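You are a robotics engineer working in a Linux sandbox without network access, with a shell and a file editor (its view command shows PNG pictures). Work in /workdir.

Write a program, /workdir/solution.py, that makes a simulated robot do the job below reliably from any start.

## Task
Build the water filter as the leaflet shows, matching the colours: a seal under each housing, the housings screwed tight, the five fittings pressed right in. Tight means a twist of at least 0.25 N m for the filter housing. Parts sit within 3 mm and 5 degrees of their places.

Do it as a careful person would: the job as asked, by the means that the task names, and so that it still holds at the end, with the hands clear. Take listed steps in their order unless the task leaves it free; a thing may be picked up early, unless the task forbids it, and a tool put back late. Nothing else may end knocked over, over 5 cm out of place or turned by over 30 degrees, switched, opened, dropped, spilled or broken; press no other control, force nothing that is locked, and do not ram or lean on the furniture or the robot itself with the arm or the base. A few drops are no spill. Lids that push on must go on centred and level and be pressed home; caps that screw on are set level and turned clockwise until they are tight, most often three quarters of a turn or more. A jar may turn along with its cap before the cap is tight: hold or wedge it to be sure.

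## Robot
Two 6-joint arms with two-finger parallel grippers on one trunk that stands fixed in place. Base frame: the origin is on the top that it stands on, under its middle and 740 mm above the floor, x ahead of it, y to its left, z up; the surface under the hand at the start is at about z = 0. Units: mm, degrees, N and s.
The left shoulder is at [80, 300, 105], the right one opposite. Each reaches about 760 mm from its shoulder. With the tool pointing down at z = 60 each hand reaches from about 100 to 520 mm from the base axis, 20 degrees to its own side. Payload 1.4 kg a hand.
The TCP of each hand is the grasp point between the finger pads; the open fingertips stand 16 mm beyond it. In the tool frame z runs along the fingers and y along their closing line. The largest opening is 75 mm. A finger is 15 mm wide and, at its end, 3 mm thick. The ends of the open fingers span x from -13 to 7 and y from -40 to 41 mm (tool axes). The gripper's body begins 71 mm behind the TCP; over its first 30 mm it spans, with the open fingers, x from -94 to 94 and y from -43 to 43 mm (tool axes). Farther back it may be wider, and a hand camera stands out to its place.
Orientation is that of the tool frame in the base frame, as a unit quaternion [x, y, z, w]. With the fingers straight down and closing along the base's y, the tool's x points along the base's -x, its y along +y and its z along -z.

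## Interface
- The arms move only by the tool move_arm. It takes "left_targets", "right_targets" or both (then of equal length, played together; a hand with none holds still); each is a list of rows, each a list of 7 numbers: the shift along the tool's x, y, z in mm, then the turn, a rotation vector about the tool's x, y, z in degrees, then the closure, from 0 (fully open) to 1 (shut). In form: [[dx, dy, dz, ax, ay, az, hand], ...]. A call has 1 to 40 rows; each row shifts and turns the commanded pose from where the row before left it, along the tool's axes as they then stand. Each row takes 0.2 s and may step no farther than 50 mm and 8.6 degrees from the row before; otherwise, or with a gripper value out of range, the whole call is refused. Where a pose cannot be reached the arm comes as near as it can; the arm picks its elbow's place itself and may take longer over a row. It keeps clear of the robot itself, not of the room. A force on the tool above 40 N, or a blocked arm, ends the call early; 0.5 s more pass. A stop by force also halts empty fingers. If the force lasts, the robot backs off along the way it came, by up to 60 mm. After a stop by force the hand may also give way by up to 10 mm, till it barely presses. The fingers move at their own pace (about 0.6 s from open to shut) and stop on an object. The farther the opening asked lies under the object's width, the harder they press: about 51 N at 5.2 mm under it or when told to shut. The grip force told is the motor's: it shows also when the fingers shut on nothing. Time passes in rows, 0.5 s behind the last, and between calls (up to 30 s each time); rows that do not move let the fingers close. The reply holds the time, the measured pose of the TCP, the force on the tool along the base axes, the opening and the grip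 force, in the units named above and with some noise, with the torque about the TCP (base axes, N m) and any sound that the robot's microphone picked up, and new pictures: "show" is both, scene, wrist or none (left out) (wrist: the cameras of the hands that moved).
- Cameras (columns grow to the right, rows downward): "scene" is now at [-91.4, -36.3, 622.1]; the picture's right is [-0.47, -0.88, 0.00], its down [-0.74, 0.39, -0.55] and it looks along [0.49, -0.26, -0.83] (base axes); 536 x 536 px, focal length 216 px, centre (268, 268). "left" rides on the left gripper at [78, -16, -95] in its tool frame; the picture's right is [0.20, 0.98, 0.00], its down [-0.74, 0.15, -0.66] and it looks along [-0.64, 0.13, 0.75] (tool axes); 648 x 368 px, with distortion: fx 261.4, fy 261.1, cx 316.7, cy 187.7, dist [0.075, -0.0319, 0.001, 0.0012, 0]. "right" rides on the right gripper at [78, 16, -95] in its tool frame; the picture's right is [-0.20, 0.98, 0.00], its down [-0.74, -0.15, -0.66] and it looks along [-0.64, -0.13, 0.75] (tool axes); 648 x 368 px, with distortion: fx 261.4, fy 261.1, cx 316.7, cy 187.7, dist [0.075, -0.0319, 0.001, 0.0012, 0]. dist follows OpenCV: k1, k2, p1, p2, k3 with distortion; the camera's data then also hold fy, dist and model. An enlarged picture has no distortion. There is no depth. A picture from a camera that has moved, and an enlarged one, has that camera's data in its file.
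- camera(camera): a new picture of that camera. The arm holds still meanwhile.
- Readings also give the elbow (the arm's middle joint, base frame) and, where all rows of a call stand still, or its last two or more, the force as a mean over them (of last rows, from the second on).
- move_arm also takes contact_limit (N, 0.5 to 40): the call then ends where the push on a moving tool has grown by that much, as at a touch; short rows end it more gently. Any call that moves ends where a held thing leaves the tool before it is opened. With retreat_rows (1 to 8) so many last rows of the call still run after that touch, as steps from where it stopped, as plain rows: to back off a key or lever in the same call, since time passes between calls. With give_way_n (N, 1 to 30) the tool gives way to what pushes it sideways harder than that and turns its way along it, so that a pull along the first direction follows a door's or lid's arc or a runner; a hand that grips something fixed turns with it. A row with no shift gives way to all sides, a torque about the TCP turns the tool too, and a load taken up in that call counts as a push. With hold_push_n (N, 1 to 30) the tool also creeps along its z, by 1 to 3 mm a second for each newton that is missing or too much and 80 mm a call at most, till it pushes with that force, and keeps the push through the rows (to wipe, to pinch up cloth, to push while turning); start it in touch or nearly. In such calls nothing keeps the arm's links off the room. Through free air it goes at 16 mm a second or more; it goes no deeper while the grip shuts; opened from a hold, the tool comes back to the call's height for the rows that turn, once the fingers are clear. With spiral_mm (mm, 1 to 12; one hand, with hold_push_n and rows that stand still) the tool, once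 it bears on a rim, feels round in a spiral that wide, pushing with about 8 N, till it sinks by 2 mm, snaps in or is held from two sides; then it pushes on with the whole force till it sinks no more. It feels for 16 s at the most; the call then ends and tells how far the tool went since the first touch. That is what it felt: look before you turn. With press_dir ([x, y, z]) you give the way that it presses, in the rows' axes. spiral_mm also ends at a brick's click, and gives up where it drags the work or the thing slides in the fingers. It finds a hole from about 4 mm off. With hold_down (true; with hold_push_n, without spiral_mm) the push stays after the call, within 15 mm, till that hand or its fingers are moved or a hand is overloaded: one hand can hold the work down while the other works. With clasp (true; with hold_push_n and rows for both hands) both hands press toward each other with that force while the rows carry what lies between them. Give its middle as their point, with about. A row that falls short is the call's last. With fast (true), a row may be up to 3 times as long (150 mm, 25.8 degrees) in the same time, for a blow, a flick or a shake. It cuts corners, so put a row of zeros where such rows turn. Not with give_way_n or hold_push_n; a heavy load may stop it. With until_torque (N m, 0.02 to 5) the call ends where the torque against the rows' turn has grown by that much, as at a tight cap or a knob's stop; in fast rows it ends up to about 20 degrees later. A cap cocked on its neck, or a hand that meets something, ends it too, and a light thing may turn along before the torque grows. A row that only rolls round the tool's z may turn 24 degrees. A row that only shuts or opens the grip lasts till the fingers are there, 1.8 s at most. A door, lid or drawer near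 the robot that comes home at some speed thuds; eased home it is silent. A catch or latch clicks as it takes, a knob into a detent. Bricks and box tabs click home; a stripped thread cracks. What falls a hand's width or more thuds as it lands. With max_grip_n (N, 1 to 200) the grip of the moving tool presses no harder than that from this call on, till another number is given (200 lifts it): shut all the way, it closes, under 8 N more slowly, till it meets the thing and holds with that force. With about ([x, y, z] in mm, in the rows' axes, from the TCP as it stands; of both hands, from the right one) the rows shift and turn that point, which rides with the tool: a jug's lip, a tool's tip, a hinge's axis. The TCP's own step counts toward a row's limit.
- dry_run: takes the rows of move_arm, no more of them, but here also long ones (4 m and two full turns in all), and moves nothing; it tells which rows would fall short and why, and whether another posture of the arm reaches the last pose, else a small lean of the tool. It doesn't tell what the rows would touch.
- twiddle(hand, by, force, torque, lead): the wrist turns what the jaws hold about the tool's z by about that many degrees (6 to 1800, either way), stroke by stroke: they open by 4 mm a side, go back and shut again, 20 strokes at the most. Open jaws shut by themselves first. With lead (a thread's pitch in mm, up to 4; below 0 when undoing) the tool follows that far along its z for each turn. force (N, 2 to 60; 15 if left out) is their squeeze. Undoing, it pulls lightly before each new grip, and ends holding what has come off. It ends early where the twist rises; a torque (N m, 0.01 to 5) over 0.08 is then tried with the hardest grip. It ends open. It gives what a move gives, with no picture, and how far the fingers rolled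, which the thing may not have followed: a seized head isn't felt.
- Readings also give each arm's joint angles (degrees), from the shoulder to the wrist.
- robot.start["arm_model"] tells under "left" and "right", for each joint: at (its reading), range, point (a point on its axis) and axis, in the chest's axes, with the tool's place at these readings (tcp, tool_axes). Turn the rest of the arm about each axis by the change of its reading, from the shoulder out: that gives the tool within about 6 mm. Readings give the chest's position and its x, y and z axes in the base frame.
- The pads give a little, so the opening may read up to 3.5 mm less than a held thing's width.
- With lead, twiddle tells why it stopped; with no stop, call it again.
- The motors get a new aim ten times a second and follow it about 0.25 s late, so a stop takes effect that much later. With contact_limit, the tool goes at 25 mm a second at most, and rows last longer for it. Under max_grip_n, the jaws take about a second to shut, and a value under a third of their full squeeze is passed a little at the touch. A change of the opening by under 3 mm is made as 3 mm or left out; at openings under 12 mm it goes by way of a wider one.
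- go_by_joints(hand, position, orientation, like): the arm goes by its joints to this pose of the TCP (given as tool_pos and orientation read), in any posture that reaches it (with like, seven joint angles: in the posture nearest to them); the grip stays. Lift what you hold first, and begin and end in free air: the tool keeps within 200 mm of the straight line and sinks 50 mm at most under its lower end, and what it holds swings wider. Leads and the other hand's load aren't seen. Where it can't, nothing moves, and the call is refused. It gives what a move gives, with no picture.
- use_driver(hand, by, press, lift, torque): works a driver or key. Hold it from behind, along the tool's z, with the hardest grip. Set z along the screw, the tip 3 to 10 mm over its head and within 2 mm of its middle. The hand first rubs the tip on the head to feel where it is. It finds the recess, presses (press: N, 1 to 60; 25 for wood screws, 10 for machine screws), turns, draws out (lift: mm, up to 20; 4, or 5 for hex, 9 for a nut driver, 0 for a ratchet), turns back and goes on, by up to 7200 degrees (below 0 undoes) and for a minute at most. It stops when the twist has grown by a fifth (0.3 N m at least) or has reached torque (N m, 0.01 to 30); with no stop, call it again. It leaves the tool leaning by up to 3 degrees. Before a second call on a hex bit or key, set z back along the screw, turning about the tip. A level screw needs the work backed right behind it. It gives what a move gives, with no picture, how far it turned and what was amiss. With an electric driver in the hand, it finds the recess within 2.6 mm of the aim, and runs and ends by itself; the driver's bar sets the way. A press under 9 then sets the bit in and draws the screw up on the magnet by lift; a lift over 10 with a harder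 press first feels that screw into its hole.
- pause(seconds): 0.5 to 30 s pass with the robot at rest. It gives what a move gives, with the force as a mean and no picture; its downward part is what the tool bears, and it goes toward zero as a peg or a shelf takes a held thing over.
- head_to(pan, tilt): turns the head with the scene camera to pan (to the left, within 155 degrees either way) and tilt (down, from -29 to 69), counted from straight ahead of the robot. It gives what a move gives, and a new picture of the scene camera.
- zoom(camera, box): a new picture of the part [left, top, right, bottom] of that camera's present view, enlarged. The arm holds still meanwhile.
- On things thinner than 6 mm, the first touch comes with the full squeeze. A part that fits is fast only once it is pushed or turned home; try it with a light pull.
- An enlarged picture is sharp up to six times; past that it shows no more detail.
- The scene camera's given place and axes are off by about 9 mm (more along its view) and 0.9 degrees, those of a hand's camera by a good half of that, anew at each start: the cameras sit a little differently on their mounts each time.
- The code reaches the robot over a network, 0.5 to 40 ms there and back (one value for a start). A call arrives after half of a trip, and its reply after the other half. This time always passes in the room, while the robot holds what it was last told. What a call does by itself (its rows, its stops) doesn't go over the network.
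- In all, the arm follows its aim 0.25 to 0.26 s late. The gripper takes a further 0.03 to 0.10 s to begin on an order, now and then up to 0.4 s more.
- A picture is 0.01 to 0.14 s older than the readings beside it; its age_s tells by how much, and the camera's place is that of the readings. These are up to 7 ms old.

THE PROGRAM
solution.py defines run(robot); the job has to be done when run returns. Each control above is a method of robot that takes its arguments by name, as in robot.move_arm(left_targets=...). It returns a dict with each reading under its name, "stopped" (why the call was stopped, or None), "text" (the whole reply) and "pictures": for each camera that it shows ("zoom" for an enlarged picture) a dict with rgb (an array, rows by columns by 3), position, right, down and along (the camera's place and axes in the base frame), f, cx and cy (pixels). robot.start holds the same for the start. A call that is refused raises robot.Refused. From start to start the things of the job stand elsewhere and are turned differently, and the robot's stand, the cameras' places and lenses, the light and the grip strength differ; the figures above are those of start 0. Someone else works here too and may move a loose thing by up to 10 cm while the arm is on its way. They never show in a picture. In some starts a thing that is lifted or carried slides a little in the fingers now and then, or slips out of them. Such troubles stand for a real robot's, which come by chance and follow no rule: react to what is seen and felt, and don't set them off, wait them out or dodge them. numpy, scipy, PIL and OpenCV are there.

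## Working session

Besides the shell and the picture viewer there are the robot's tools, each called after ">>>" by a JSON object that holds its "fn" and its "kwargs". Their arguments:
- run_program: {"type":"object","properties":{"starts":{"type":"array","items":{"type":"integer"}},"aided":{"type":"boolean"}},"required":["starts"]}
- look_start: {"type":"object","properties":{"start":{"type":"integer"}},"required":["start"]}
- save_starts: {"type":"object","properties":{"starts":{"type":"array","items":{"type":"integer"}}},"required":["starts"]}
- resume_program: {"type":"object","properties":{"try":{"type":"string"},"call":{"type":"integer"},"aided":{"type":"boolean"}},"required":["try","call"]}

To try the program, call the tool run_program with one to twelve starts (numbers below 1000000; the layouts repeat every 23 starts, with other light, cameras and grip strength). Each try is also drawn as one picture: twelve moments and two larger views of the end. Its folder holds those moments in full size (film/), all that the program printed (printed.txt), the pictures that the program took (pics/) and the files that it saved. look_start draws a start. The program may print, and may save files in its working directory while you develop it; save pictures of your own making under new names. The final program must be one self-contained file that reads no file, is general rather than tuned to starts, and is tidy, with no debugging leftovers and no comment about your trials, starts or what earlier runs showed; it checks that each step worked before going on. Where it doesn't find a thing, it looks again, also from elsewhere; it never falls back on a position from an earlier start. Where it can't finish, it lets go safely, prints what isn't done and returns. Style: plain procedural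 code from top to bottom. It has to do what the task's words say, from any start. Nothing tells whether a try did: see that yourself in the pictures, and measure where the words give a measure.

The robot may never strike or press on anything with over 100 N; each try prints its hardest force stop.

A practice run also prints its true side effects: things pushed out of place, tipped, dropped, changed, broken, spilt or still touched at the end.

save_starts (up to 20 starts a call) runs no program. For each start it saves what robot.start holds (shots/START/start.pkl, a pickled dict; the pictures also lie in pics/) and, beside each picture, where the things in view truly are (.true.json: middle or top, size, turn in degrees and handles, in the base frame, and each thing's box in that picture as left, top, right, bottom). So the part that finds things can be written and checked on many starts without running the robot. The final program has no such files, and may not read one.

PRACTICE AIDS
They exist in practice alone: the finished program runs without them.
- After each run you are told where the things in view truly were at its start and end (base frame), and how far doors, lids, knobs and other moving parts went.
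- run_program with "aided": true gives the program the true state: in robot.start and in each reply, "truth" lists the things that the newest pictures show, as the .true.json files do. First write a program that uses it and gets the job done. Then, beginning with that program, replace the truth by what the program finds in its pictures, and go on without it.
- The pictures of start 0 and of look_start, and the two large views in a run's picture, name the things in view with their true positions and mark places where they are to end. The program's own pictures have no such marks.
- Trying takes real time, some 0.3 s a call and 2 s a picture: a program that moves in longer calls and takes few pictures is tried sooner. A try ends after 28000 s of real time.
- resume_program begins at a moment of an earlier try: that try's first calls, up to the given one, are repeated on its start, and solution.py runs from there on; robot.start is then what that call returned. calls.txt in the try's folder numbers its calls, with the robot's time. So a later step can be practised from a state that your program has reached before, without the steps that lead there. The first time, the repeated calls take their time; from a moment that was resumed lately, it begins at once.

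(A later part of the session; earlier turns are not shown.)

```bash
cd /workdir; cat src/z_run.py; sed -n 168,200p src/b_shapes.py; cat src/e_paths.py
```

```text
# ---------------------------------------------------------------- the job

def recover():
    """Notes the approach that failed, gets both hands clear and finds out whether they still hold anything."""
    now.failures.append(now.goal)
    for hand, arm in now.arms.items():
        if size(arm.q - PARK) > .15:
            if arm.held:
                attempt(check_hold, hand)
            elif arm.closure == 1:
                attempt(grip, hand, min(arm.opening + 12, 75))
            attempt(withdraw, hand)


def complete(seat):
    """Does what is left to do at a seat."""
    if not seat.sits:
        mount(seat)
    if seat.kind == 'housing' and not seat.tight:
        tighten(seat)
    if seat.kind in SOCKETS and not seat.snapped:
        press(seat)
    if not SHAPES[seat.kind]['round']:
        align(seat)


def plan_job():
    """The seats in the leaflet's order; of the necks, the one farthest from the arms comes first."""
    necks = sorted(NECKS, key=lambda colour: -min(size((now.base @ NECKS[colour])[:2, 3] - (60, y)) for y in (-300, 300)))
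    fittings = [seat_for(kind, SOCKETS[kind][1]) for kind in ('bung', 'gauge', 'elbow', 'spout', 'knob')]
    now.seats = [seat_for(kind or colour, colour) for kind in ('seal', None, 'housing') for colour in necks] + fittings
    now.seats += [seat for seat in fittings if not SHAPES[seat.kind]['round']]  # a last look at which way they point


def build():
    while now.seats:
        setbacks = 0
        while not attempt(complete, now.seats[0]):
            recover()
            setbacks += 1
            require(len(now.log) < 1600, 'too long')  #dbg
            require(setbacks < 20, f'giving up on the {now.seats[0].kind}')
        seat = now.seats[0]  #dbg
        now.seats, now.failures = now.seats[1:], []
        checkpoint('done ' + seat.kind)  #dbg


def prepare():
    survey()
    calibrate()
    search(8)
    plan_job()
    checkpoint('prepared')  #dbg


def run(robot):
    wake(robot)
    if attempt(prepare):
        attempt(build)
        for seat in now.seats:
            print(f'Not done: the {seat.kind} at the {seat.colour} seat')
    else:
        print('Not done: nothing has been built')
    if holder():
        attempt(lay_down, holder(), now.seats[0])
    for hand in SIDE:
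        attempt(park, hand)
        [lathe(stem(4.75) + [(8.9, 15), (8.9, 36.6), (5.9, 41), (0, 41)], 'blue'),
         lathe([(6.3, 0), (6.3, 23.2), (5.4, 24.2), (0, 24.2)], 'blue', NOZZLE)],
        [can(4.75, 0, 15), can(9, 15, 41), can(6.3, 0, 24.2, NOZZLE)], 'blue', (0, 0, 29), 120, 2.5, [(90, 0), (90, 180)],
        across(33, (31,), (6, 10, 12.5), (0,), -7.6) + across(33, (31,), (6, 10, 12.5), (180,), 7.6)
        + across(18, (28,), (2, 8), (90, 270)), False),
    'gauge': shape(
        [lathe(stem(4.25) + [(6, 15), (6, 21)], 'brass'), lathe([(6, 21), (17, 21), (17, 37), (15.3, 37)], 'black', sides=32),
         lathe([(15.3, 37), (0, 37)], 'dial', sides=32)],
        [can(5, 0, 21), can(17, 21, 37)], 'black white', (0, 0, 27), 100, 2.5, [(0, 0), (90, 0), (58, 0), (180, 0)],
        across(34, (29, 32), (3, 8, 11))),
    'bung': shape(
        [lathe(stem(5.45) + [(10, 15), (10, 29.5), (7.5, 32), (0, 32)], 'red')],
        [can(5.5, 0, 15), can(10.3, 15, 32)], 'red', (0, 0, 22), 100, 2.5, [(90, 0), (0, 0), (72, 0), (180, 0)],
        across(20.5, (22, 25), (6, 10, 12.5))),
    'knob': shape(
        [lathe(stem(3.3), 'brass'), lathe([(3.3, 15), (8.9, 15), (8.9, 21), (0, 21)], 'green'),
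         lathe([(0, 21), (15, 21), (15, 34.3), (12.1, 38), (0, 38)], 'green', sides=6)],
        [can(3.3, 0, 15), can(9, 15, 21), can(15, 21, 38)], 'green', (0, 0, 29), 150, 3,
        [(90, 30), (60, 0), (90, 0), (60, 30), (180, 0)],
        across(28, (28,), (3, 7, 11))),
    'spout': shape(
        [lathe(stem(6.5) + [(10, 15), (10, 36), (6.3, 40.5), (0, 40.5)], 'chrome'), tube(SWAN, 4.7, 'chrome')],
        [can(6.5, 0, 15), can(10, 15, 40), can(5, 34, 115), box((-5, -65, 118), (5, -5, 136)), can(5, 101, 125, shift(0, -60, 0))],
        'chrome', (0, 0, 25), 500, 4, [(93, 0), (93, 180)],
        across(20, (29,), (8,), range(0, 360, 15), spare=22, leans=range(-90, 91, 10))
        + across(20, (27,), (11, 13), (0, 180), spare=22, leans=range(-80, 81, 10), cost=1)
        + [grip for height in (56, 72) for grip in across(9.4, (height,), (3,), range(0, 360, 15), 0, 26, range(-90, 91, 15), height / 6 - 9)]
        + across(9.4, (56, 72, 88), (11.5,), (0, 180), 0, 20, (*range(-90, -49, 10), *range(50, 91, 10)), 3)
        + across(9.4, (85, 100), (3,), (90, 270), 0, 26, range(-90, 91, 10), 8), False),
}
SHAPES['base'].update(rests=np.eye(4)[None], enough=.18)
WHOLE_BASE = dict(SHAPES['base'], **mesh(slab((-135, -67.7, 5.5), (135, 68.4, DECK + .3), 4.2, 'grey'),
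                                         (SHAPES['base']['faces'], SHAPES['base']['colour'])))


# ---------------------------------------------------------------- keeping clear

CELL = 4.
CELLS = np.stack(np.meshgrid(np.arange(-100, 800, CELL), np.arange(-900, 800, CELL), 0, indexing='ij'), -1)[:, :, 0]
SWEEP = np.array([400, 400, 350, 250, 200, 130])  # how far the hand goes for each radian of a joint
ROOMY = 26
# Ever less choosy ways: the clearance, how fast it is gained from the ends, the length of a leg and how far the legs stray.
WAYS = [((25, 25, 115), (.12, .12, .35), 9000, .3), ((20, 20, 80), (.08, .08, .25), 300, .4), ((18, 18, 50), (.06, .06, .15), 200, .5),
        ((8, 10, 20), (.02, .02, .05), 100, .6), ((8, 10, 20), (.02, .02, .05), 50, 1), ((3, 4, 10), (0, 0, .01), 50, .6)]


def other_hand(hand):
    return 'left' if hand == 'right' else 'right'


def obstacles(hand, but=()):
    """The solids that this arm must keep off: the fixtures, the things on the table and the other, parked arm."""
    other = other_hand(hand)
    centres, radii = body_balls(other, PARK, np.r_[hand_balls(other, 75)[-len(PALM):], [(-15, 0, -25, 55)]])
    return (FIXTURES + solids_of('base', now.base) + [(shift(*c), np.array([r])) for c, r in zip(centres, radii)]
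            + [solid for thing in now.things if thing.pose is not None and not any(thing is it for it in but)
               for solid in solids_of(thing.kind, thing.pose)])


def gaps(centres, radii, solids):
    """The gap from each ball to the room and the solids; gaps over ROOMY are not told apart."""
    points, r = centres.reshape(-1, 3), np.resize(radii, centres.shape[:-1]).ravel()
    x, y, z = points.T.copy()
    gap = np.minimum(y - now.wall - np.clip((150 - x) / 10, 0, 25), ROOMY + r)
    for top, lean, field in now.fields:
        i = np.clip((x - lean * z - CELLS[0, 0, 0]) / CELL + .5, 0, field.shape[0] - 1).astype(int)
        j = np.clip((y - CELLS[0, 0, 1]) / CELL + .5, 0, field.shape[1] - 1).astype(int)
        gap = np.minimum(gap, np.sqrt(field[i, j] ** 2 + np.maximum(z - top, 0) ** 2))
    gap -= r
    low, high = (points - r[:, None]).min(0) - ROOMY, (points + r[:, None]).max(0) + ROOMY
    for T, half in solids:
        extent = abs(T[:3, :3]) @ half[[0, -2 % len(half), -1]]
        if (T[:3, 3] + extent > low).all() and (T[:3, 3] - extent < high).all():
            near = np.nonzero(abs(z - T[2, 3]) - r < extent[2] + ROOMY)[0]
            for k, along in enumerate((x, y)):
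                near = near[abs(along[near] - T[k, 3]) - r[near] < extent[k] + ROOMY]
            gap[near] = np.minimum(gap[near], distance((T, half), points[near]) - r[near])
    return gap.reshape(centres.shape[:-1])


def leeway(hand, q):
    """How far postures are from those that the robot refuses because it would meet itself."""
    centres, radii = body_balls(hand, q - now.arms[hand].model[:6], GUARD * [1, SIDE[hand], 1, 1])
    own, upper = slice(len(GUARD)), slice(len(GUARD), len(GUARD) + 5)
    apart = size(centres[..., own, None, :] - centres[..., None, upper, :]) - radii[own, None] - radii[upper]
    gap = np.min([distance(rod, centres) - radius for rod, radius in RODS], 0) - radii
    return np.minimum(apart.min((-1, -2)), np.delete(gap, upper, -1).min(-1))


def clearance(hand, q, balls, solids):
    """Three columns, for each posture: the gap at the fingertips, the gap elsewhere and the height above the table."""
    centres, radii = body_balls(hand, q, balls)
    keep = np.r_[:len(balls), len(balls) + 2:len(radii)]
    gap, tips = gaps(centres[:, keep], radii[keep], solids), np.r_[balls[:, 2] > -25, np.zeros(len(ARM) - 2, bool)]
    return np.c_[gap[:, tips].min(1), np.minimum(gap[:, ~tips].min(1), 1.5 * leeway(hand, q) - 6), (centres[..., 2] - radii)[:, keep].min(1)]


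def between(a, b, step):
    return a + (b - a) * np.linspace(0, 1, 2 + int(size((b - a) * SWEEP) / step))[1:, None]


def way_out(hand, q, balls, solids):
    """Short steps that lead from the posture q back and up, out of a narrow place."""
    path, gap = [q], clearance(hand, q[None], balls, solids)[0, :2].min()
    while gap < ROOMY - 1 and len(path) < 9:
        here = forward(hand, path[-1])
        poses = raised(here, RNG.uniform(0, 9, 80)) @ twist(RNG.normal([0, 0, -5, 0, 0, 0], [4, 3, 5, .015, .04, .015], (80, 6)))
        steps, room = inverse(hand, poses)
        found = clearance(hand, steps, balls, solids).min(1)
        gain = found + (poses[:, :3, 3] - here[:3, 3]) @ (UP - here[:3, 2]) / 8 + np.minimum(room, 8 * DEG) / DEG
        gain[(room < DEG) | (found < gap - 1)] = -np.inf
        if np.isinf(gain.max()):
            break
        path.append(steps[gain.argmax()])
        gap = found[gain.argmax()]
    return path


def route(hand, start, goal, balls, solids):
    """Postures that lead from start to goal, high and well clear except near the two ends; None if there is no way."""
    leaving, arriving = way_out(hand, start, balls, solids), way_out(hand, goal, balls, solids)
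    ends = start, goal = np.array([leaving[-1], arriving[-1]])
    at_ends = clearance(hand, ends, balls, solids)
    for wanted, slope, stride, scatter in WAYS:
        def free(q):
            away = size((q[:, None] - ends) * SWEEP)[..., None]
            need = np.minimum(wanted, (at_ends - 2 + away * slope).min(1))
            reachable = inverse(hand, forward(hand, q))
            return ((clearance(hand, q, balls, solids) >= need).all(1) & (size(reachable[0] - q) < .01)
                    & (reachable[1] > np.minimum(3 * DEG, away.min((1, 2)) / 2000)))

        share, lift, stray = RNG.random((3, int(900 * scatter), 1))
        nodes = start + np.clip(2.2 * share - .6, 0, 1) * (goal - start)
        nodes += lift * ((PARK - nodes) * [0, 1, 1, 1, .6, 0] + RNG.normal(0, scatter, nodes.shape) * stray)
        nodes = np.r_[ends, nodes[free(nodes)][:300]]
        lengths, checked = size((nodes[:, None] - nodes) * SWEEP), set()
        lengths += lengths ** 2 / stride + 25
        doubt = np.maximum(150 - clearance(hand, nodes, balls, solids)[:, 2], 0) / 2
        for _ in range(100):
            cost, before = dijkstra(lengths + doubt, indices=1, return_predecessors=True)
            if np.isinf(cost[0]):
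                break
            chain = [0]
            while chain[-1] != 1:
                chain.append(before[chain[-1]])
            for a, b in zip(chain, chain[1:]):
                if (a, b) not in checked and not free(between(nodes[a], nodes[b], 14)).all():
                    lengths[a, b] = lengths[b, a] = np.inf
                    doubt[[a, b]] += 80
                    break
                checked.add((a, b))
            else:
                return np.array(leaving[1:] + list(nodes[chain[1:-1]]) + arriving[::-1])
    return None


def viewpoints(hand, spot, near, far, steep, gap):
    """Postures from which the hand's camera sees a spot from above, between two distances, with a gap all round."""
    count = 6000
    around, tilt = RNG.uniform(0, 2 * np.pi, count), np.arccos(RNG.uniform(np.cos(steep), 1, count))
    camera = (shift(*spot) @ turn(2, around) @ turn(1, np.pi - tilt) @ shift(0, 0, -RNG.uniform(near, far, count))
              @ turn(2, RNG.uniform(0, 2 * np.pi, count)) @ turn(0, RNG.uniform(-.25, -.08, count)))
    q, room = inverse(hand, camera @ inv(now.arms[hand].eye))
    q = q[room > 8 * DEG][:400]
    if len(q):
        balls = carried(hand) + [0, 0, 0, max(gap - 20, 0)]
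        q = q[clearance(hand, q, balls, obstacles(hand)).min(1) > min(gap, 20)]
    if len(q):
        rays = (forward(hand, q) @ now.arms[hand].eye)[:, None, :3, 3] - spot
        sights = spot + unit(rays) * np.arange(45, near, 15)[:, None]
        solids = [solid for solid in obstacles(hand) if distance(solid, np.array(spot)) > 0]
        q = q[gaps(sights, np.full(sights.shape[1], 8.), solids).min(1) > 0]
    return q
```

```bash
cd /workdir; cat src/f_motion.py src/d_body.py
```

```text
# ---------------------------------------------------------------- moving the soft arms

FRICTION = np.radians([.3, .6, .5, .65, .45, .4])  # how far each joint stays behind its aim
STIFFNESS = np.array([80, 80, 80, 10, 10, 10.])  # N m for each radian
# How the true joints differ from their readings: offset, bending under load and play; then the camera's own error.
MODEL = np.r_[np.zeros(6), np.radians([0, .06, .08, .45, .7, .7, -.1, -.05, 0, 0, -.04, -.04]), np.zeros(6)]
MODEL_SPREAD = np.r_[np.radians([2] * 6 + [.01, .08, .1, .3, .3, .4] + [.08] * 6), 3, 3, 3, np.radians([.4] * 3)]


def pose_of(reply, hand):
    T = shift(*reply[hand + '_tool_pos'])
    T[:3, :3] = Rotation.from_quat(reply[hand + '_orientation']).as_matrix()
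    return T


def misreading(hand, q, way, model):
    return model[..., :6] + model[..., 6:12] * gravity_load(hand, q) + model[..., 12:18] * way


def spring(hand, q, point):
    """How far each joint's aim has to lie beyond q for each newton of downward push at a point."""
    return -jacobian(hand, q, point)[..., 2] / STIFFNESS


def take_readings(reply):
    for hand, arm in now.arms.items():
        if hand + '_tool_pos' in reply:
            read = inverse(hand, pose_of(reply, hand))[0]
            arm.went = np.where(abs(read - arm.read) > .2 * DEG, arm.way, arm.went)
            arm.read, arm.q = read, read + misreading(hand, read, arm.went, arm.model)
            arm.tool, arm.opening = forward(hand, arm.q), reply[hand + '_opening']
            arm.force, arm.torque = np.array(reply[hand + '_ft_force']), np.array(reply[hand + '_wrist_torque'])


def order(name, **args):
    reply = getattr(now.robot, name)(**args)
    now.log.append((name, args, {k: v for k, v in reply.items() if k != 'pictures'}))  #dbg
    take_readings(reply)
    return reply


def wake(robot):
    vars(now).update(robot=robot, arms={}, things=[], hints=[], fields=[], seats=[], failures=[], tints={}, wall=-900, stale=False,
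                     goal=('right', np.eye(4)))
    now.log, now.notes = [], []  #dbg
    for hand in SIDE:
        T = pose_of(robot.start, hand)
        pictures = robot.start['pictures']
        raw = pictures[hand] if hand in pictures else robot.camera(camera=hand)['pictures'][hand]
        q, eye = inverse(hand, T)[0], inv(T) @ camera_pose(raw)
        now.arms[hand] = SimpleNamespace(read=q, aim=q, sag=np.zeros(6), way=np.zeros(6), went=np.zeros(6), closure=0.,
                                         model=MODEL, told_eye=eye, eye=eye, held=None, in_hand=None, lost=False)
    take_readings(robot.start)


def rows_for(hand, aims, pace):
    """Rows that take the commanded pose through the aims, about pace mm at a time, starting and ending gently."""
    fine = [now.arms[hand].aim]
    for aim in aims:
        fine += list(between(fine[-1], aim, pace))
    fine = np.array(fine)
    steps = np.unique(np.r_[np.arange(len(fine)), np.array([.35, len(fine) - 1.35])[:2 * (pace > 15)]])
    poses = forward(hand, np.stack([np.interp(steps, np.arange(len(fine)), joint) for joint in fine.T], -1))
    rows = []
    for a, b in zip(poses, poses[1:]):
        step = untwist(inv(a) @ b)
        count = int(max(size(step[:3]) / 48, size(step[3:]) / (8.3 * DEG))) + 1
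        for k in range(count):
            rows.append([*step[:3] @ twist(step * k / count)[:3, :3] / count, *step[3:] / DEG / count])
    return rows


def send(hand, rows, **options):
    """Plays rows and gives the reply. After a stop the commanded poses are no longer known and are taken from the readings."""
    closure = now.arms[hand].closure
    for k in range(0, len(rows), 40):
        reply = order('move_arm', **{hand + '_targets': [[*map(float, row), closure] for row in rows[k:k + 40]]}, **options)
        print('STOP', len(now.log), reply['text'][-400:-150] if not reply['stopped'] else '', now.arms[hand].force, now.arms[hand].aim / DEG, (now.arms[hand].aim - now.arms[hand].read) / DEG) if reply['stopped'] or 'out of reach' in reply['text'] else 0  #dbg
        if reply['stopped']:
            for arm in now.arms.values():
                arm.aim, arm.lost = arm.read, True
            require(False, f"the {hand} arm was {reply['stopped'].split(';')[0]}")
        if 'out of reach' in reply['text']:
            now.arms[hand].aim, now.arms[hand].lost = now.arms[hand].read, True
            resync(hand)
            require(False, f'the {hand} arm could not reach a place')
    return reply


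def resync(hand):
    """Gives the arm, in free air, a commanded pose that is known exactly."""
    arm = now.arms[hand]
    T = forward(hand, arm.read)
    try:
        order('go_by_joints', hand=hand, position=T[:3, 3].tolist(), orientation=Rotation.from_matrix(T[:3, :3]).as_quat().tolist())
    except now.robot.Refused:
        return
    arm.aim, arm.sag, arm.lost = inverse(hand, T)[0], np.zeros(6), False


def drive(hand, postures, pace=40, press=0, still=1, **options):
    """Takes the true arm through the postures, with its sag and friction allowed for, pushing down with press newtons."""
    arm, aims = now.arms[hand], []
    point = (0, 0, 12) if arm.held is None else arm.in_hand[:3, 3]
    for before, q, force in zip([arm.q, *postures], postures, np.broadcast_to(press, len(postures))):
        arm.way = np.where(abs(q - before) > .12 * DEG, np.sign(q - before), arm.way)
        push = force * spring(hand, q, apply(forward(hand, q), point))
        aim = q - misreading(hand, q, arm.way, arm.model) + arm.sag + FRICTION * arm.way + push
        aims.append(np.clip(aim, LOW - DEG, HIGH + DEG))
    rows = rows_for(hand, aims, pace) + [[0] * 6] * still
    arm.aim = aims[-1]
    return send(hand, rows, **options)


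def short_of(hand, goal):
    return size(now.arms[hand].tool[:3, 3] - goal[:3, 3])


def learn_sag(hand, q, gain):
    """Adds what the arm is short of q to its allowance for sag; False where it is held up by something."""
    arm = now.arms[hand]
    free = short_of(hand, forward(hand, q)) < 9 and size(arm.force) < 9
    if free:
        arm.sag = np.clip(arm.sag + gain * (q - arm.q), -1.2 * DEG, 1.2 * DEG)
    return free


def pinpoint(hand, goal, onward, point, tolerance):
    """Brings a point of the tool closely to its place, with each joint last moving as it will on the way onward."""
    arm = now.arms[hand]
    q, further = inverse(hand, np.array([goal, onward]))[0]
    way = np.where(abs(further - q) > .15 * DEG, np.sign(further - q), np.where(arm.way, arm.way, 1))
    run_up = q - way * np.radians([.8, .8, .8, 1.2, 1.2, 1.2]) - (further - q) * 6 / size(onward[:3, 3] - goal[:3, 3])
    for _ in range(4):
        drive(hand, [run_up, (run_up + q) / 2, q], 9, still=2)
        miss = size((apply(arm.tool, point) - apply(goal, point)) * [1, 1, .4])
        if not learn_sag(hand, q, .7) or miss < tolerance:
            break


def line(hand, goal):
    """The postures along a straight move of the tool."""
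    start = now.arms[hand].tool
    move = untwist(inv(start) @ goal)
    count = int(max(size(move[:3]), size(move[3:]) * 200) / 6) + 1
    q, room = inverse(hand, start @ twist(np.linspace(0, 1, count + 1)[1:, None] * move))
    require(room.min() > -4 * DEG, 'a place is out of reach')
    return q


def carried(hand):
    """The balls of the hand as it is now, with points on what it holds."""
    arm = now.arms[hand]
    balls = hand_balls(hand, max(arm.opening, 75 * (1 - arm.closure)))
    if arm.held is None:
        return balls
    points = apply(arm.in_hand, SHAPES[arm.held.kind]['dots'])
    return np.r_[balls, np.c_[points, np.ones(len(points))]]


def grip(hand, opening, force=200):
    now.arms[hand].closure = float(np.clip(1 - opening / 75, 0, 1))
    send(hand, [[0] * 6], max_grip_n=force)


def withdraw(hand):
    """Goes gently back and up till the hand is in free air."""
    arm = now.arms[hand]
    path = way_out(hand, arm.q, carried(hand), obstacles(hand))
    if len(path) > 1:
        drive(hand, path[1:], 12)
    if arm.lost:
        resync(hand)


def travel(hand, goal, opening=None):
    """Goes to a posture round all obstacles, with the other arm parked; the fingers change their opening once they are clear."""
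    arm = now.arms[hand]
    if goal is not PARK:
        park(other_hand(hand))
        now.goal = hand, forward(hand, goal)
    reopen = opening is not None and abs(opening - 75 * (1 - arm.closure)) > 2
    if arm.lost or reopen:
        withdraw(hand)
    if reopen:
        grip(hand, opening)
    arm.sag = arm.sag / 2
    path = route(hand, arm.q, goal, carried(hand), obstacles(hand))
    require(path is not None, 'there is no clear way')
    drive(hand, path)
    if size((arm.q - goal) * SWEEP) > 11 and size(arm.force) < 7:
        print('  drift', len(now.log), (arm.q - goal) / DEG)  #dbg
        resync(hand)
        drive(hand, [goal], 12)
    arm.lost = short_of(hand, forward(hand, goal)) > 14
    print('  travel', len(now.log), f'{short_of(hand, forward(hand, goal)):.1f}', arm.force) if short_of(hand, forward(hand, goal)) > 7 else 0  #dbg
    require(not arm.lost, f'the {hand} hand did not get to its place')


def park(hand):
    if size(now.arms[hand].q - PARK) > .15:
        travel(hand, PARK)


def look(hand):
    """A picture from the hand's camera, with the fingers entered as hiding what lies behind them."""
    arm = now.arms[hand]
    raw = order('camera', camera=hand)['pictures'][hand]
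    p = picture(raw, hand)
    p['pose'] = arm.tool @ arm.eye
    faces = apply(inv(arm.eye), hand_faces(arm.opening))
    p['screens'].append(screen(p, faces))
    for uv in pixel(p, faces[faces[..., 2].min(1) > 5]):
        cv2.fillConvexPoly(p['known'], np.round(uv).astype(np.int32), 1)
    p['known'] &= p['label'] == COLOURS.index('black')
    now.notes.append(('look', hand, len(now.log), p['pose'], arm.eye, arm.opening, arm.held and arm.held.kind, arm.in_hand, dict(raw, rgb=0)))  #dbg
    return p


# ---------------------------------------------------------------- the robot's body and what it must keep off

# The finger along the tool's z: where its sloping edge lies and how thick it is.
FINGER_Z = np.array([-62, -50, -40, -20, 0, 16.])
FINGER_BACK = np.array([-94, -92, -62, -38, -20, -7.5])
FINGER_THICK = np.array([27, 27, 22, 14, 8, 3.])


def finger_balls():
    balls = []
    for z in (14.5, 10, 4, -3, -11, -20, -31, -43, -53):
        r, back = np.interp(z, FINGER_Z, FINGER_THICK) / 2, np.interp(z, FINGER_Z, FINGER_BACK)
        count = int(np.ceil((7 - back - 2 * r) / max(1.7 * r, 6))) + 1
        balls += [(x, r, z, r) for x in np.linspace(back + r, 7 - r, count)]
    return np.array(balls)


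FINGER = finger_balls()
PALM = np.array([(x, y, -73, 13) for x in (-83, -57, -30, -4) for y in (-32, 0, 32)]
                + [(-44, 0, z, 32) for z in (-105, -135, -166)]
                + [(-75, 0, -92, 19), (10, 5, -103, 8), (35, 9, -101, 8), (58, 13, -99, 8), (83, 17, -99, 18)])
ARM = ([(1, (0, 0, 0), 45)] + [(1, (0, 0, z), 39) for z in (55, 105, 155, 205)] + [(1, (0, 0, 264), 52), (2, (35, 0, 45), 52)]
       + [(2, (x, 0, 60), 35) for x in (95, 145, 195)] + [(2, (245, 0, 60), 44), (3, (35, 0, 45), 36), (3, (74, 0, 60), 42)])
FIXTURES = [can(30, 0, 450, turn(1, -17 * DEG)), can(56, 0, 14), can(42, 0, 50)] + [
    solid for y in (-300, 300) for solid in (box((24, y - 100, 0), (96, y + 100, 8)), can(44, 0, 70, shift(60, y, 0)))]
# The hand and the fixtures as the robot reckons them when it keeps them apart by itself: balls, and rods with their radii.
GUARD = np.array([(x, side * y, z, r) for side in (1, -1) for x, y, z, r in (
    (-4, 40, 10, 13), (-2, 46, -41, 19), (-78, 49, -62, 23), (-72, 10, -87, 31), (-6, 56, -66, 15))]
    + [(-44, 0, -110, 35), (-42, 0, -172, 35), (85, 19, -110, 20)])
RODS = [(can(0, 0, 450, turn(1, -17 * DEG)), 42), (can(0, 0, 0), 65)] + [
    rod for y in (-300, 300) for rod in ((box((60, y - 73, 26), (60, y + 73, 26)), 41), (can(0, 0, 113, shift(60, y, 0)), 48))]


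def hand_balls(hand, opening):
    """Balls (x, y, z, radius) that fill the hand, in the tool's frame; the fingers come first."""
    finger = FINGER + [0, opening / 2, 0, 0]
    return np.r_[finger, finger * [1, -1, 1, 1], PALM * [1, SIDE[hand], 1, 1]]


def body_balls(hand, q, balls):
    """Centres and radii of the given balls on the tool and of the arm's balls, for a stack of postures."""
    F = frames(hand, q)
    arm = np.stack([F[link][..., :3, :] @ (*centre, 1) for link, centre, _ in ARM], -2)
    tool = balls[:, :3] @ np.swapaxes(F[6][..., :3, :3], -1, -2) + F[6][..., None, :3, 3]
    return np.concatenate([tool, arm], -2), np.r_[balls[:, 3], [r for _, _, r in ARM]]


def hand_faces(opening):
    """The hand as its own camera sees it, a little oversize, in the tool's frame."""
    faces = [block((-94, -50, -84), (11, 50, -61), 'black')[0]]
    for side in (1, -1):
        rings = np.array([[(9, -.8, z), (9, t + 2.5, z), (x - 2, t + 2.5, z), (x - 2, -.8, z), (9, -.8, z)]
                          for z, x, t in zip(FINGER_Z + [0, 0, 0, 0, 0, 3], FINGER_BACK, FINGER_THICK)])
        rings = np.r_[rings, 0 * rings[:1] + rings[-1].mean(0)] + [0, opening / 2, 0]
        faces.append(quads(rings * [1, side, 1], 'black')[0][:, ::side])
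    return np.concatenate(faces)


def distance(solid, points):
    T, half = solid
    local = (points - T[:3, 3]) @ T[:3, :3]
    if len(half) == 1:
        return size(local) - half[0]
    if len(half) == 2:
        local = np.stack([size(local[..., :2]), local[..., 2]], -1)
    over = abs(local) - half
    return size(np.maximum(over, 0)) + np.minimum(over.max(-1), 0)


def solids_of(kind, T):
    return [(T @ S, half) for S, half in SHAPES[kind]['solids']]


def cover(p, centres, radii, mask):
    """Marks in mask where balls lie in the picture."""
    ring = np.array([(np.cos(a), np.sin(a)) for a in np.arange(12) * np.pi / 6])
    for centre, r in zip(apply(inv(p['pose']), centres), radii):
        if centre[2] > r + 20:
            across = unit(np.cross(centre, (0, 1, 0)))
            rim = centre + 1.04 * r * ring @ np.array([across, np.cross(unit(centre), across)])
            cv2.fillConvexPoly(mask, np.clip(pixel(p, rim), -9000, 9000).astype(np.int32), 1)


def cover_solids(p, solids, margin, mask):
    a = np.arange(16) * np.pi / 8
    for T, half in solids:
        h = half + margin
        foot = h[0] * np.c_[np.cos(a), np.sin(a)] if len(h) == 2 else h[:2] * [(1, 1), (1, -1), (-1, 1), (-1, -1)]
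        corners = apply(inv(p['pose']) @ T, [(x, y, z) for x, y in foot for z in (-h[-1], h[-1])])
        if corners[:, 2].min() > 20:
            cv2.fillConvexPoly(mask, cv2.convexHull(np.clip(pixel(p, corners), -9000, 9000).astype(np.int32)), 1)
```

```bash
cd /workdir; cat src/g_survey.py; cat dev/M.py; cat dev/debug.py; cat dev/ed.py
```

```text
# ---------------------------------------------------------------- surveying the table

WANTED = {'rack': 1, 'board': 1, 'seal': 3, 'yellow': 1, 'orange': 1, 'housing': 3, 'black': 1,
          'knob': 1, 'bung': 1, 'elbow': 1, 'gauge': 1, 'spout': 1}
SURE, CLEAR = .52, .58  # the scores at which a thing counts as found, and as found again
END_FOR_END = shift(0, 0, 106) @ turn(0, np.pi)
DECK_FACES = block((-135, -68, 0), (135, 68, DECK - 1), 'white')[0]


def things_of(*kinds):
    return [thing for thing in now.things if thing.kind in kinds]


def missing():
    return [kind for kind, count in WANTED.items() if len(things_of(kind)) < count]


def middle(thing):
    return apply(thing.pose, SHAPES[thing.kind]['centre'])


def account_for(p, kind, T):
    """Enters a thing into a picture, as something that is explained and that hides what lies behind it."""
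    faces = apply(inv(p['pose']) @ T, SHAPES[kind]['faces'])
    p['screens'].append(screen(p, faces))
    if kind == 'base':
        p['screens'].append(screen(p, apply(inv(p['pose']) @ T, DECK_FACES)))
    if kind not in ('rack', 'board'):
        for uv in pixel(p, faces[faces[..., 2].min(1) > 15]):
            cv2.fillConvexPoly(p['known'], np.round(uv).astype(np.int32), 1)


def mask_robot(p):
    """Marks where the robot is in a scene picture, and its black and white parts as explained."""
    for hand, arm in now.arms.items():
        centres, radii = body_balls(hand, arm.q, hand_balls(hand, 75))
        cover(p, centres, radii + 3, p['shadow'])
    cover_solids(p, FIXTURES, 3, p['shadow'])
    p['known'] |= p['shadow'] * np.isin(p['label'], (COLOURS.index('black'), COLOURS.index('white')))


def cell_at(point):
    return tuple(np.clip((point - CELLS[0, 0])[:2] // CELL, 0, np.array(CELLS.shape[:2]) - 1).astype(int))


def plausible(kind, T, but=None):
    """Whether a thing can lie like this: in the room, on something and inside nothing."""
    dots, centre = apply(T, SHAPES[kind]['dots']), apply(T, SHAPES[kind]['centre'])
    others = [thing for thing in now.things if thing is not but and thing.pose is not None]
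    solids = FIXTURES + solids_of('base', now.base) + [solid for it in others for solid in solids_of(it.kind, it.pose)]
    gap = np.min([distance(solid, dots) for solid in solids], 0)
    return (0 < centre[0] < 720 and now.wall < centre[1] < 420 and all(field[cell_at(centre)] > 0 for _, _, field in now.fields[:1])
            and np.median(gap) > 0 and min(dots[:, 2].min(), gap.min()) < 6
            and all(size(centre - middle(it)) > 45 for it in others if it.kind == kind))


def propped(kind, T):
    """Whether a thing at this pose has something to lean on, and is not sunk in the base."""
    others = [thing for thing in now.things if thing.pose is not None and (thing.seat or thing.kind != kind)]
    base, points = solids_of('base', now.base), apply(T, SHAPES[kind]['fine'])
    solids = FIXTURES + base + [solid for it in others for solid in solids_of(it.kind, it.pose)]
    return gaps(points, np.zeros(len(points)), solids).min() < 10 and min(distance(solid, points).min() for solid in base) > -5


def coverage(p, kind, T):
    """Which share a thing at this pose covers of the patches of its colour that it touches."""
    inside, faces = np.zeros_like(p['label']), apply(inv(p['pose']) @ T, SHAPES[kind]['faces'])
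    for uv in pixel(p, faces[~hidden(p, faces.mean(1), p['screens'])]):
        cv2.fillConvexPoly(inside, np.round(uv).astype(np.int32), 1)
    _, groups = cv2.connectedComponents(np.uint8((p['label'] == SHAPES[kind]['keys'][0]) > p['known']))
    touched = np.isin(groups, groups[inside > 0]) & (groups > 0)
    return cv2.dilate(inside, disc(2))[touched].sum() / max(touched.sum(), 1)


def grounded(kind, T, p, floor):
    """Fits a leaning thing again, from where along the line of sight it would touch the floor; a glimpse counts for less."""
    ray = apply(T, SHAPES[kind]['centre']) - p['pose'][:3, 3]
    T = shift(*ray * (floor - apply(T, SHAPES[kind]['corners'])[:, 2].min()) / min(ray[2], -20)) @ T
    score, T = settle(kind, T, p, [4, 2.5, 1.5, 1], (50, 50, 3, 10, 10, 90))
    return score * min(agreement(p, kind, T)[0] / .5, 1) * (coverage(p, kind, T) if kind == 'seal' else 1), T


def dial_bonus(p, kind, T):
    """What the face of a gauge at this pose adds to its score; its thin, dark rim hardly shows."""
    return kind == 'gauge' and .4 * max(unit(apply(inv(T), p['pose'][:3, 3]))[2], 0) * (agreement(p, kind, T)[1] - .5)


def candidates(kind, p, near, within):
    """Likely poses of a thing with their scores: for one height of what it lies on after the other, and then leaning."""
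    m, tries = SHAPES[kind], 7 + 5 * WANTED[kind]
    if kind == 'spout':
        for rack in things_of('rack'):
            score, T = settle('rack', rack.pose, dict(p, screens=p['screens'][:1]), [10, 6, 4, 2, 1], (20, 20, 2, .5, .5, 9))
            hole = (T if score > .4 else rack.pose) @ shift(*RACK_HOLES[0][:2], 8)
            fits = [settle(kind, hole @ turn(2, yaw * DEG) @ turn(0, 3 * DEG), p, [6, 4, 2.5, 1.5], (.5, .5, .3, .5, .5, 8))
                    for yaw in range(0, 360, 15)]
            yield [(1.1 * score, T) for score, T in fits]
        near, within = next(((spot, 250) for what, spot, radius in now.hints[::-1] if what == kind and radius > 50), (near, 0))
    for floor in {'seal': (16, 0, DECK), 'rack': (0,), 'board': (0,)}.get(kind, (0, 27)):
        found = detect(kind, p, near, within, raised(m['rests'], floor), tries, (1, 1) if floor < 20 else (5, 5))
        found += [settle(kind, T @ turn(2, np.pi), p, [5, 3, 2]) for _, T in found[:kind == 'rack']]
        yield [(score + dial_bonus(p, kind, T), T) for score, T in found]
    for floor in (0, DECK) if m['grips'] and now.seats else ():
        found = detect(kind, p, near, within, raised(m['leans'], floor), tries, (6, 15))
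        found = [grounded(kind, T, p, floor) for score, T in found if score > .25]
        yield [(score - .04, T) for score, T in found if propped(kind, T)]


def check_ends(p, thing):
    """Turns a housing's pose end for end if the picture shows that its mouth was taken for its bottom; the bottom is plain."""
    camera = apply(inv(thing.pose), p['pose'][:3, 3])
    spots = np.mgrid[-21:22, -21:22, :1].reshape(3, -1).T
    spots = spots[size(spots) < 21] + 106 * UP * (camera[2] > 53)
    points = apply(inv(p['pose']) @ thing.pose, spots)
    uv = pixel(p, points)
    shown = in_view(p, uv) & ~hidden(p, points, p['screens']) & (labels(p, uv[None], 'shadow')[0] == 0)
    if shown.mean() > .6 and abs(camera[2] - 53) - 53 > .35 * size(points[0]):
        u, v = np.round(uv[shown]).astype(int).T
        shades, ramp = np.log(p['image'][v, u] + 4), np.c_[spots[shown, :2], np.ones(len(u))]
        rough = np.sqrt((size(shades - ramp @ np.linalg.lstsq(ramp, shades, rcond=None)[0]) ** 2).mean())
        print('  ends', len(now.log), f'{rough:.2f}', 'bottom' if camera[2] > 53 else 'mouth', middle(thing))  #dbg
        if not .14 < rough < .26:
            thing.doubtful = False
            if (rough < .2) != (camera[2] > 53):
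                thing.pose = thing.pose @ END_FOR_END


def find_things(p, near, within):
    """Adds the missing things that the picture shows, and notes where it shows something like them.

    The longer a lost thing is sought, the less is asked of a sighting; more is asked where there was clutter from the start.
    """
    for kind in missing():
        for fits in candidates(kind, p, near, within):
            for score, T in best_first(fits):
                if kind in missing() and score > .3 and plausible(kind, T):
                    centre = apply(T, SHAPES[kind]['centre'])
                    cluttered = bool(now.seats) and now.fields[1][2][cell_at(centre)] < 9
                    if score > SURE + .2 * cluttered - .04 * min(len(now.failures), 4) * (kind != 'spout'):
                        print('  found', len(now.log), kind, f'{score:.2f}', centre, T[:3, 2])  #dbg
                        now.things.append(SimpleNamespace(kind=kind, pose=T, seat=None, doubtful=kind == 'housing',
                                                          error=0, relays=0, trouble=dict.fromkeys(SIDE, 0)))
                        if kind == 'housing':
                            check_ends(p, now.things[-1])
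                        account_for(p, kind, T)
                    else:
                        now.hints.append((kind, centre, 25))
            if kind not in missing():
                break


def disc(radius):
    return cv2.getStructuringElement(cv2.MORPH_ELLIPSE, (2 * radius + 1, 2 * radius + 1))


def map_room(p):
    """Maps the wall on the right, the leaflets and the low clutter, and notes what the robot hides."""
    def seen_at(mask, z):
        uv = pixel(p, apply(inv(p['pose']), CELLS + [0, 0, z]))
        return labels(dict(mask=mask.astype(np.uint8)), uv, 'mask')

    def field(cells):
        return cv2.distanceTransform(1 - cells.astype(np.uint8), cv2.DIST_L2, 5).clip(0, 999) * CELL

    explained = p['shadow']
    cover_solids(p, solids_of('base', now.base), 9, explained)
    for thing in now.things:
        if not thing.seat:
            cover_solids(p, solids_of(thing.kind, thing.pose), 14 if thing.kind in SOCKETS else 9, explained)
    table = np.isin(p['label'], (COLOURS.index('table'), COLOURS.index('clear')))
    white = cv2.morphologyEx(seen_at((p['label'] == COLOURS.index('white')) > explained, 0), cv2.MORPH_OPEN, disc(1))
    _, groups, stats, _ = cv2.connectedComponentsWithStats(cv2.morphologyEx(white, cv2.MORPH_CLOSE, disc(2)))
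    tall = (groups > 0) & (stats[groups, 4] * CELL ** 2 > 3e4) & (CELLS[..., 0] > 150)
    free = cv2.morphologyEx(seen_at(table, 0), cv2.MORPH_OPEN, disc(2))
    _, groups, stats, _ = cv2.connectedComponentsWithStats(free)
    rows = ((groups > 0) & (stats[groups, 4] * CELL ** 2 > 1e4))[(CELLS[:, 0, 0] > 150) & (CELLS[:, 0, 0] < 650)]
    now.wall = np.quantile(CELLS[0, rows.argmax(1), 1], .25)
    sheets = cv2.morphologyEx(np.uint8(tall & (CELLS[..., 1] > now.wall + 40)), cv2.MORPH_CLOSE, disc(10))
    count, groups = cv2.connectedComponents(sheets)
    tall = CELLS[..., 0] > 740
    for i, j in (np.nonzero(groups == k) for k in range(1, count)):
        tall[i.min():, max(j[(i + .7 * j).argmin()] - 2, 0):j[(i - .7 * j).argmin()] + 3] = True
    other = ~table > explained
    low = seen_at(other, 0) & (field(tall | sheets) > 12) & (CELLS[..., 1] > now.wall + 20) & (CELLS[..., 0] > 100)
    low = cv2.morphologyEx(np.uint8(low), cv2.MORPH_OPEN, disc(1))
    other = cv2.morphologyEx(np.uint8(~table), cv2.MORPH_CLOSE, disc(int(p['f'] / 90)))
    now.fields = [(450, .6, field(tall))]
    for top in (25, 50, 85):
        now.fields.append((top, 0, field(low)))
        low = low & seen_at(other, top) & seen_at(other, top - 12)
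    now.unseen = seen_at(explained, 10)


def mosaic():
    """The table as the scene camera sees it, put together from pictures enlarged four times."""
    raw = order('camera', camera='scene')['pictures']['scene']
    whole, side = picture(raw, 'scene'), len(raw['rgb'])
    corners = [(20, 330, 0), (20, -680, 0), (680, 420, 0), (680, -680, 0), (560, 0, 130), (300, 420, 0)]
    uv = pixel(whole, apply(inv(whole['pose']), corners))
    counts = np.minimum(np.ceil(np.ptp(uv, axis=0) / (side // 4) - .15), 4).astype(int)
    left, top = np.clip((uv.min(0) + uv.max(0) - counts * (side // 4)) / 2, 0, side - counts * (side // 4)).astype(int).tolist()
    rgb = np.zeros((counts[1] * side, counts[0] * side, 3), np.uint8)
    for i, j in np.ndindex(*counts):
        u, v = left + i * (side // 4), top + j * (side // 4)
        tile = order('zoom', camera='scene', box=[u, v, u + side // 4, v + side // 4])['pictures']['zoom']['rgb']
        gain = raw['rgb'][v:v + side // 4, u:u + side // 4].mean((0, 1)) / tile.mean((0, 1))
        rgb[j * side:(j + 1) * side, i * side:(i + 1) * side] = np.clip(cv2.resize(tile, (side, side)) * gain, 0, 255)
    return picture(dict(raw, rgb=rgb, f=raw['f'] * 4, cx=(raw['cx'] - left) * 4, cy=(raw['cy'] - top) * 4), 'scene')


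def survey():
    """Raises the arms out of the view, finds the base and the things round it and maps the room."""
    for hand in SIDE:
        resync(hand)
        drive(hand, [PARK])
    for pan, tilt in ((-15, 56), (-30, 50), (0, 62)):
        order('head_to', pan=pan, tilt=tilt)
        scene = mosaic()
        found = detect('base', scene, np.array([280, -150]), 500, SHAPES['base']['rests'], play=(6, 6))
        if found and found[0][0] > SURE:
            now.base = levelled(found[0][1])
            scene['pose'] = now.base @ inv(found[0][1]) @ scene['pose']
            mask_robot(scene)
            account_for(scene, 'base', now.base)
            find_things(scene, now.base[:3, 3], 520)
            map_room(scene)
            now.scene = scene
            return
    require(False, 'the filter base is not to be seen')
import sys,zlib,traceback,glob,pickle,time,json;sys.path.insert(0,'/workdir')
for _f in sorted(glob.glob('/workdir/src/*.py')): exec(compile(open(_f).read(),_f,'exec'))
from mont import mont
np.set_printoptions(precision=2,suppress=True,linewidth=200)
def runlog(d): return pickle.load(open(d+'/log.pkl','rb'))
def runpic(d,L,i,cam):
    p=dict(L[i][2]['pictures'][cam]);f=f'{d}/pics/{i:03d}_{cam}.png';p['rgb']=cv2.imread(f)[...,::-1].copy();return p
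def old_survey(d):
    L=runlog(d);sc=runpic(d,L,2,'scene');n=[i for i,l in enumerate(L) if l[0]=='camera'][0]
    big=cv2.resize(sc['rgb'],None,fx=4,fy=4,interpolation=cv2.INTER_CUBIC)
    for i in range(3,n):
        u,v=L[i][1]['box'][:2];t=runpic(d,L,i,'zoom')['rgb'];o=big[4*v:4*v+536,4*u:4*u+536];o[:]=np.clip(t*(o.mean((0,1))/t.mean((0,1))),0,255)
    b=np.array([L[i][1]['box'] for i in range(3,n)])*4;u,v=b[:,:2].min(0);U,V=b[:,2:].max(0)
    return dict(sc,rgb=big[v:V,u:U].copy(),f=sc['f']*4,cx=sc['cx']*4-u,cy=sc['cy']*4-v),L[n][2]['truth']
SURV=sorted(glob.glob('/workdir/runs/00[89]_start*'))
KIND={'filter base':'base','seal ring':'seal','sediment cartridge':'yellow','carbon cartridge':'black','resin cartridge':'orange','filter housing':'housing','inlet elbow':'elbow','pressure gauge':'gauge','drain bung':'bung','tap knob':'knob','swan spout':'spout'}
def show(p,g=1.4): return np.clip(p['image'][...,::-1]*g,0,255).astype(np.uint8)
def paint(im,p,m,Tc,col=(0,255,255),z=1,screens=()):
    c=outline(m,Tc,p,600)
    for u in (pixel(p,apply(Tc,c['points']))+.5)*z-.5: cv2.circle(im,tuple(np.round(u).astype(int).tolist()),1 if z>1 else 0,col,-1)
def crop(p,m,Tc,n=260,screens=(),pad=1.4):
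    uv=pixel(p,apply(Tc,m['faces'].reshape(-1,3)));w=min(np.ptp(uv,axis=0).max()*pad,700);c=(uv.min(0)+uv.max(0))/2;z=n/w
    A=np.array([[z,0,n/2-z*c[0]],[0,z,n/2-z*c[1]]]);im=cv2.warpAffine(show(p),A,(n,n),flags=cv2.INTER_CUBIC)
    for u in pixel(p,apply(Tc,outline(m,Tc,p,150)['points'])): cv2.circle(im,tuple(np.round(A@np.r_[u,1]).astype(int).tolist()),1,(0,255,255),-1)
    return im
PAL=np.array([(150,120,90),(255,255,255),(0,0,0),(0,0,220),(0,130,255),(0,230,230),(90,150,190),(0,170,0),(255,50,0),(255,200,120)],np.uint8)
def load(path):
    vars(now).update(pickle.loads(zlib.decompress(open(path,'rb').read())));now.log=[];now.notes=[]
def looks_of(run):
    d=glob.glob(f'/workdir/runs/{run}*')[0];log,notes=pickle.load(open(d+'/log.pkl','rb'))
    looks=[n for n in notes if n[0]=='look'];files=sorted(glob.glob(d+'/pics/*_right.png')+glob.glob(d+'/pics/*_left.png'),key=lambda f:int(f.split('/')[-1].split('_')[0]))[-len(looks):]
    for n,fn in zip(looks,files):
        p=picture(dict(n[8],rgb=cv2.imread(fn)[...,::-1].copy()));p['screens'].append(screen(p,apply(inv(n[4]),hand_faces(n[5]))));p['pose']=n[3];p['n']=n[2];p['note']=n
        yield p
def sheet(ims,k):
    ims=list(ims);ims+=[ims[0]*0]*(-len(ims)%k);cv2.imwrite('/tmp/a.png',np.vstack([np.hstack(ims[i:i+k]) for i in range(0,len(ims),k)]))
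def checkpoint(name=''): pass
def states(d): return sorted(glob.glob(d+'/state_*.pkl'),key=lambda f:int(f.split('_')[-1][:-4]))
def state_before(d,n):
    fs=states(d);ok=[f for f in fs if int(f.split('_')[-1][:-4])<=n];load(ok[-1] if ok else fs[0]);return (ok or fs)[-1 if ok else 0]
def at(run,n):
    d=glob.glob('/workdir/runs/'+run+'*')[0];f=state_before(d,n)
    log,notes=pickle.load(open(d+'/log.pkl','rb'))
    for l in log[max(0,n-40):n]:
        if l: take_readings(l[2])
    for t in now.things: vars(t).setdefault('doubtful',False);vars(t).setdefault('relays',0)
    for a in now.arms.values(): vars(a).setdefault('width',a.opening)
    vars(now).setdefault('failures',[]);now.log=[None]*n
    return f
def prepared_n(run):
    d=glob.glob('/workdir/runs/'+run+'*')[0]
    return [int(l.split()[1]) for l in open(d+'/trace.txt') if l.startswith('==') and 'prepared' in l][0]
def at_clean(run,n):
    """the state before call n, with the room map as it was when the job was prepared"""
    at(run,prepared_n(run));map_room(now.scene);keep={k:getattr(now,k) for k in ('fields','unseen','wall','scene')}
    f=at(run,n);vars(now).update(keep);now.failures=[]
    for t in now.things: t.trouble=dict.fromkeys(SIDE,0)
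    return f
def last_fit(run,n,kind):
    d=glob.glob('/workdir/runs/'+run+'*')[0];log,notes=pickle.load(open(d+'/log.pkl','rb'))
    f=[x for x in notes if x[0]=='fit' and x[2]==kind and x[1]<=n][-1];l=[x for x in notes if x[0]=='look' and x[2]==f[1]][0]
    return l[3]@f[3]
def tell(plan): 
    print('   plan',plan and (round(plan.cost,1),plan.hand,'relay'*(plan.place is not None),'odd'*plan.grasp.odd,inv(plan.grasp.tool)[:3,2],inv(plan.grasp.tool)[:3,3]))
def mounted_till(run,kind):
    """the prepared state with everything before this kind mounted; gives its seat"""
    at_clean(run,prepared_n(run));plan_job()
    for seat in now.seats:
        if seat.kind==kind: return seat
        loose=[t for t in things_of(seat.kind) if not t.seat]
        th=loose[0] if loose else SimpleNamespace(kind=seat.kind,trouble=dict.fromkeys(SIDE,0),doubtful=False,relays=0)
        if not loose: now.things.append(th)
        th.seat=seat;seat.thing=th;th.pose=now.base@seat.pose@shift(0,0,5*(seat.kind=='housing'))
ALL=[d.split('/')[-1] for d in sorted(glob.glob('/workdir/runs/04[35]_*')) if any('prepared' in l for l in open(d+'/trace.txt'))]
def angle_between(a, b): return np.arccos(np.clip((a * b).sum(-1), -1, 1))
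now.tints={};_picture=picture
def picture(raw,camera=None): return _picture(raw,camera or raw['rgb'].shape[0]==368 and ('l' if 0 else 'h'))


import pickle, time, traceback, zlib
cv2.setNumThreads(1)
np.set_printoptions(precision=1, suppress=True, linewidth=200)


def angle_between(a, b):
    return np.arccos(np.clip((a * b).sum(-1), -1, 1))


def state():
    d = {k: v for k, v in vars(now).items() if k not in ('robot', 'log', 'notes')}
    if 'scene' in d:
        d['scene'] = {k: v for k, v in d['scene'].items() if k not in ('image', 'screens', 'known')}
    return zlib.compress(pickle.dumps(d), 1)


def checkpoint(name=''):
    n = len(now.log)
    open(f'state_{n}.pkl', 'wb').write(state())
    print('==', n, name, 'cpu %.0f' % time.process_time(), 't %.0f' % max([l[2].get('time_s', 0) for l in now.log if l] + [0]), flush=True)


def dump():
    pickle.dump((now.log, now.notes), open('log.pkl', 'wb'))


def restore(robot, path):
    vars(now).update(pickle.loads(zlib.decompress(open(path, 'rb').read())))
    now.robot, now.notes = robot, []
    vars(now).setdefault('stale', False), vars(now).setdefault('tints', {}), vars(now).setdefault('failures', []), vars(now).setdefault('goal', ('right', np.eye(4)))
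    [vars(t).setdefault('doubtful', t.kind == 'housing' and not t.seat and t.pose is not None) for t in now.things], [vars(a).setdefault('width', a.opening) for a in now.arms.values()]
    for seat in now.seats:
        vars(seat).update(vars(seat_for(seat.kind, seat.colour)), **{k: v for k, v in vars(seat).items() if k in ('thing', 'snapped', 'turned', 'hand', 'sits', 'tight')})
    now.log = [None] * int(path.split('_')[-1][:-4])
    take_readings(robot.start)


def quietly(job):
    """Sends the debug prints to trace.txt and shows only the setbacks."""
    import sys
    out, sys.stdout = sys.stdout, open('trace.txt', 'w', buffering=1)
    try:
        job()
    except BaseException:
        print('CRASH', ' | '.join(l.strip() for l in traceback.format_exc().splitlines() if not set(l) <= set(' ~^'))[-600:])
    finally:
        sys.stdout = out
        dump()
        lines = [l for l in open('trace.txt') if l.startswith(('Setback', 'Not done', 'CRASH'))]
        print(''.join([l[9:] for l in lines if l.startswith('Setback')][:6] + [l for l in lines if l.startswith('Not')][:1] + [l for l in lines if l.startswith('CRASH')]), 'calls', len(now.log), 'cpu %.0f' % time.process_time())


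if 'run' in globals():
    real_run = run

    def run(robot):
        quietly(lambda: real_run(robot))
import glob as _g
def _p(f): return _g.glob('/workdir/src/'+f+'*')[0]
def sub(f,a,b,n=1):
    s=open(_p(f)).read();assert s.count(a)==1 or (n==0 and a in s),(f,s.count(a),a);open(_p(f),'w').write(s.replace(a,b))
def redef(f,name,text):
    import re
    s=open(_p(f)).read();m=re.search(r'^def '+name+r'\(.*?(?=^\n\n\S|\Z)',s,re.S|re.M);assert m,name
    open(_p(f),'w').write(s[:m.start()]+text.strip('\n')+'\n'+s[m.end():])
```

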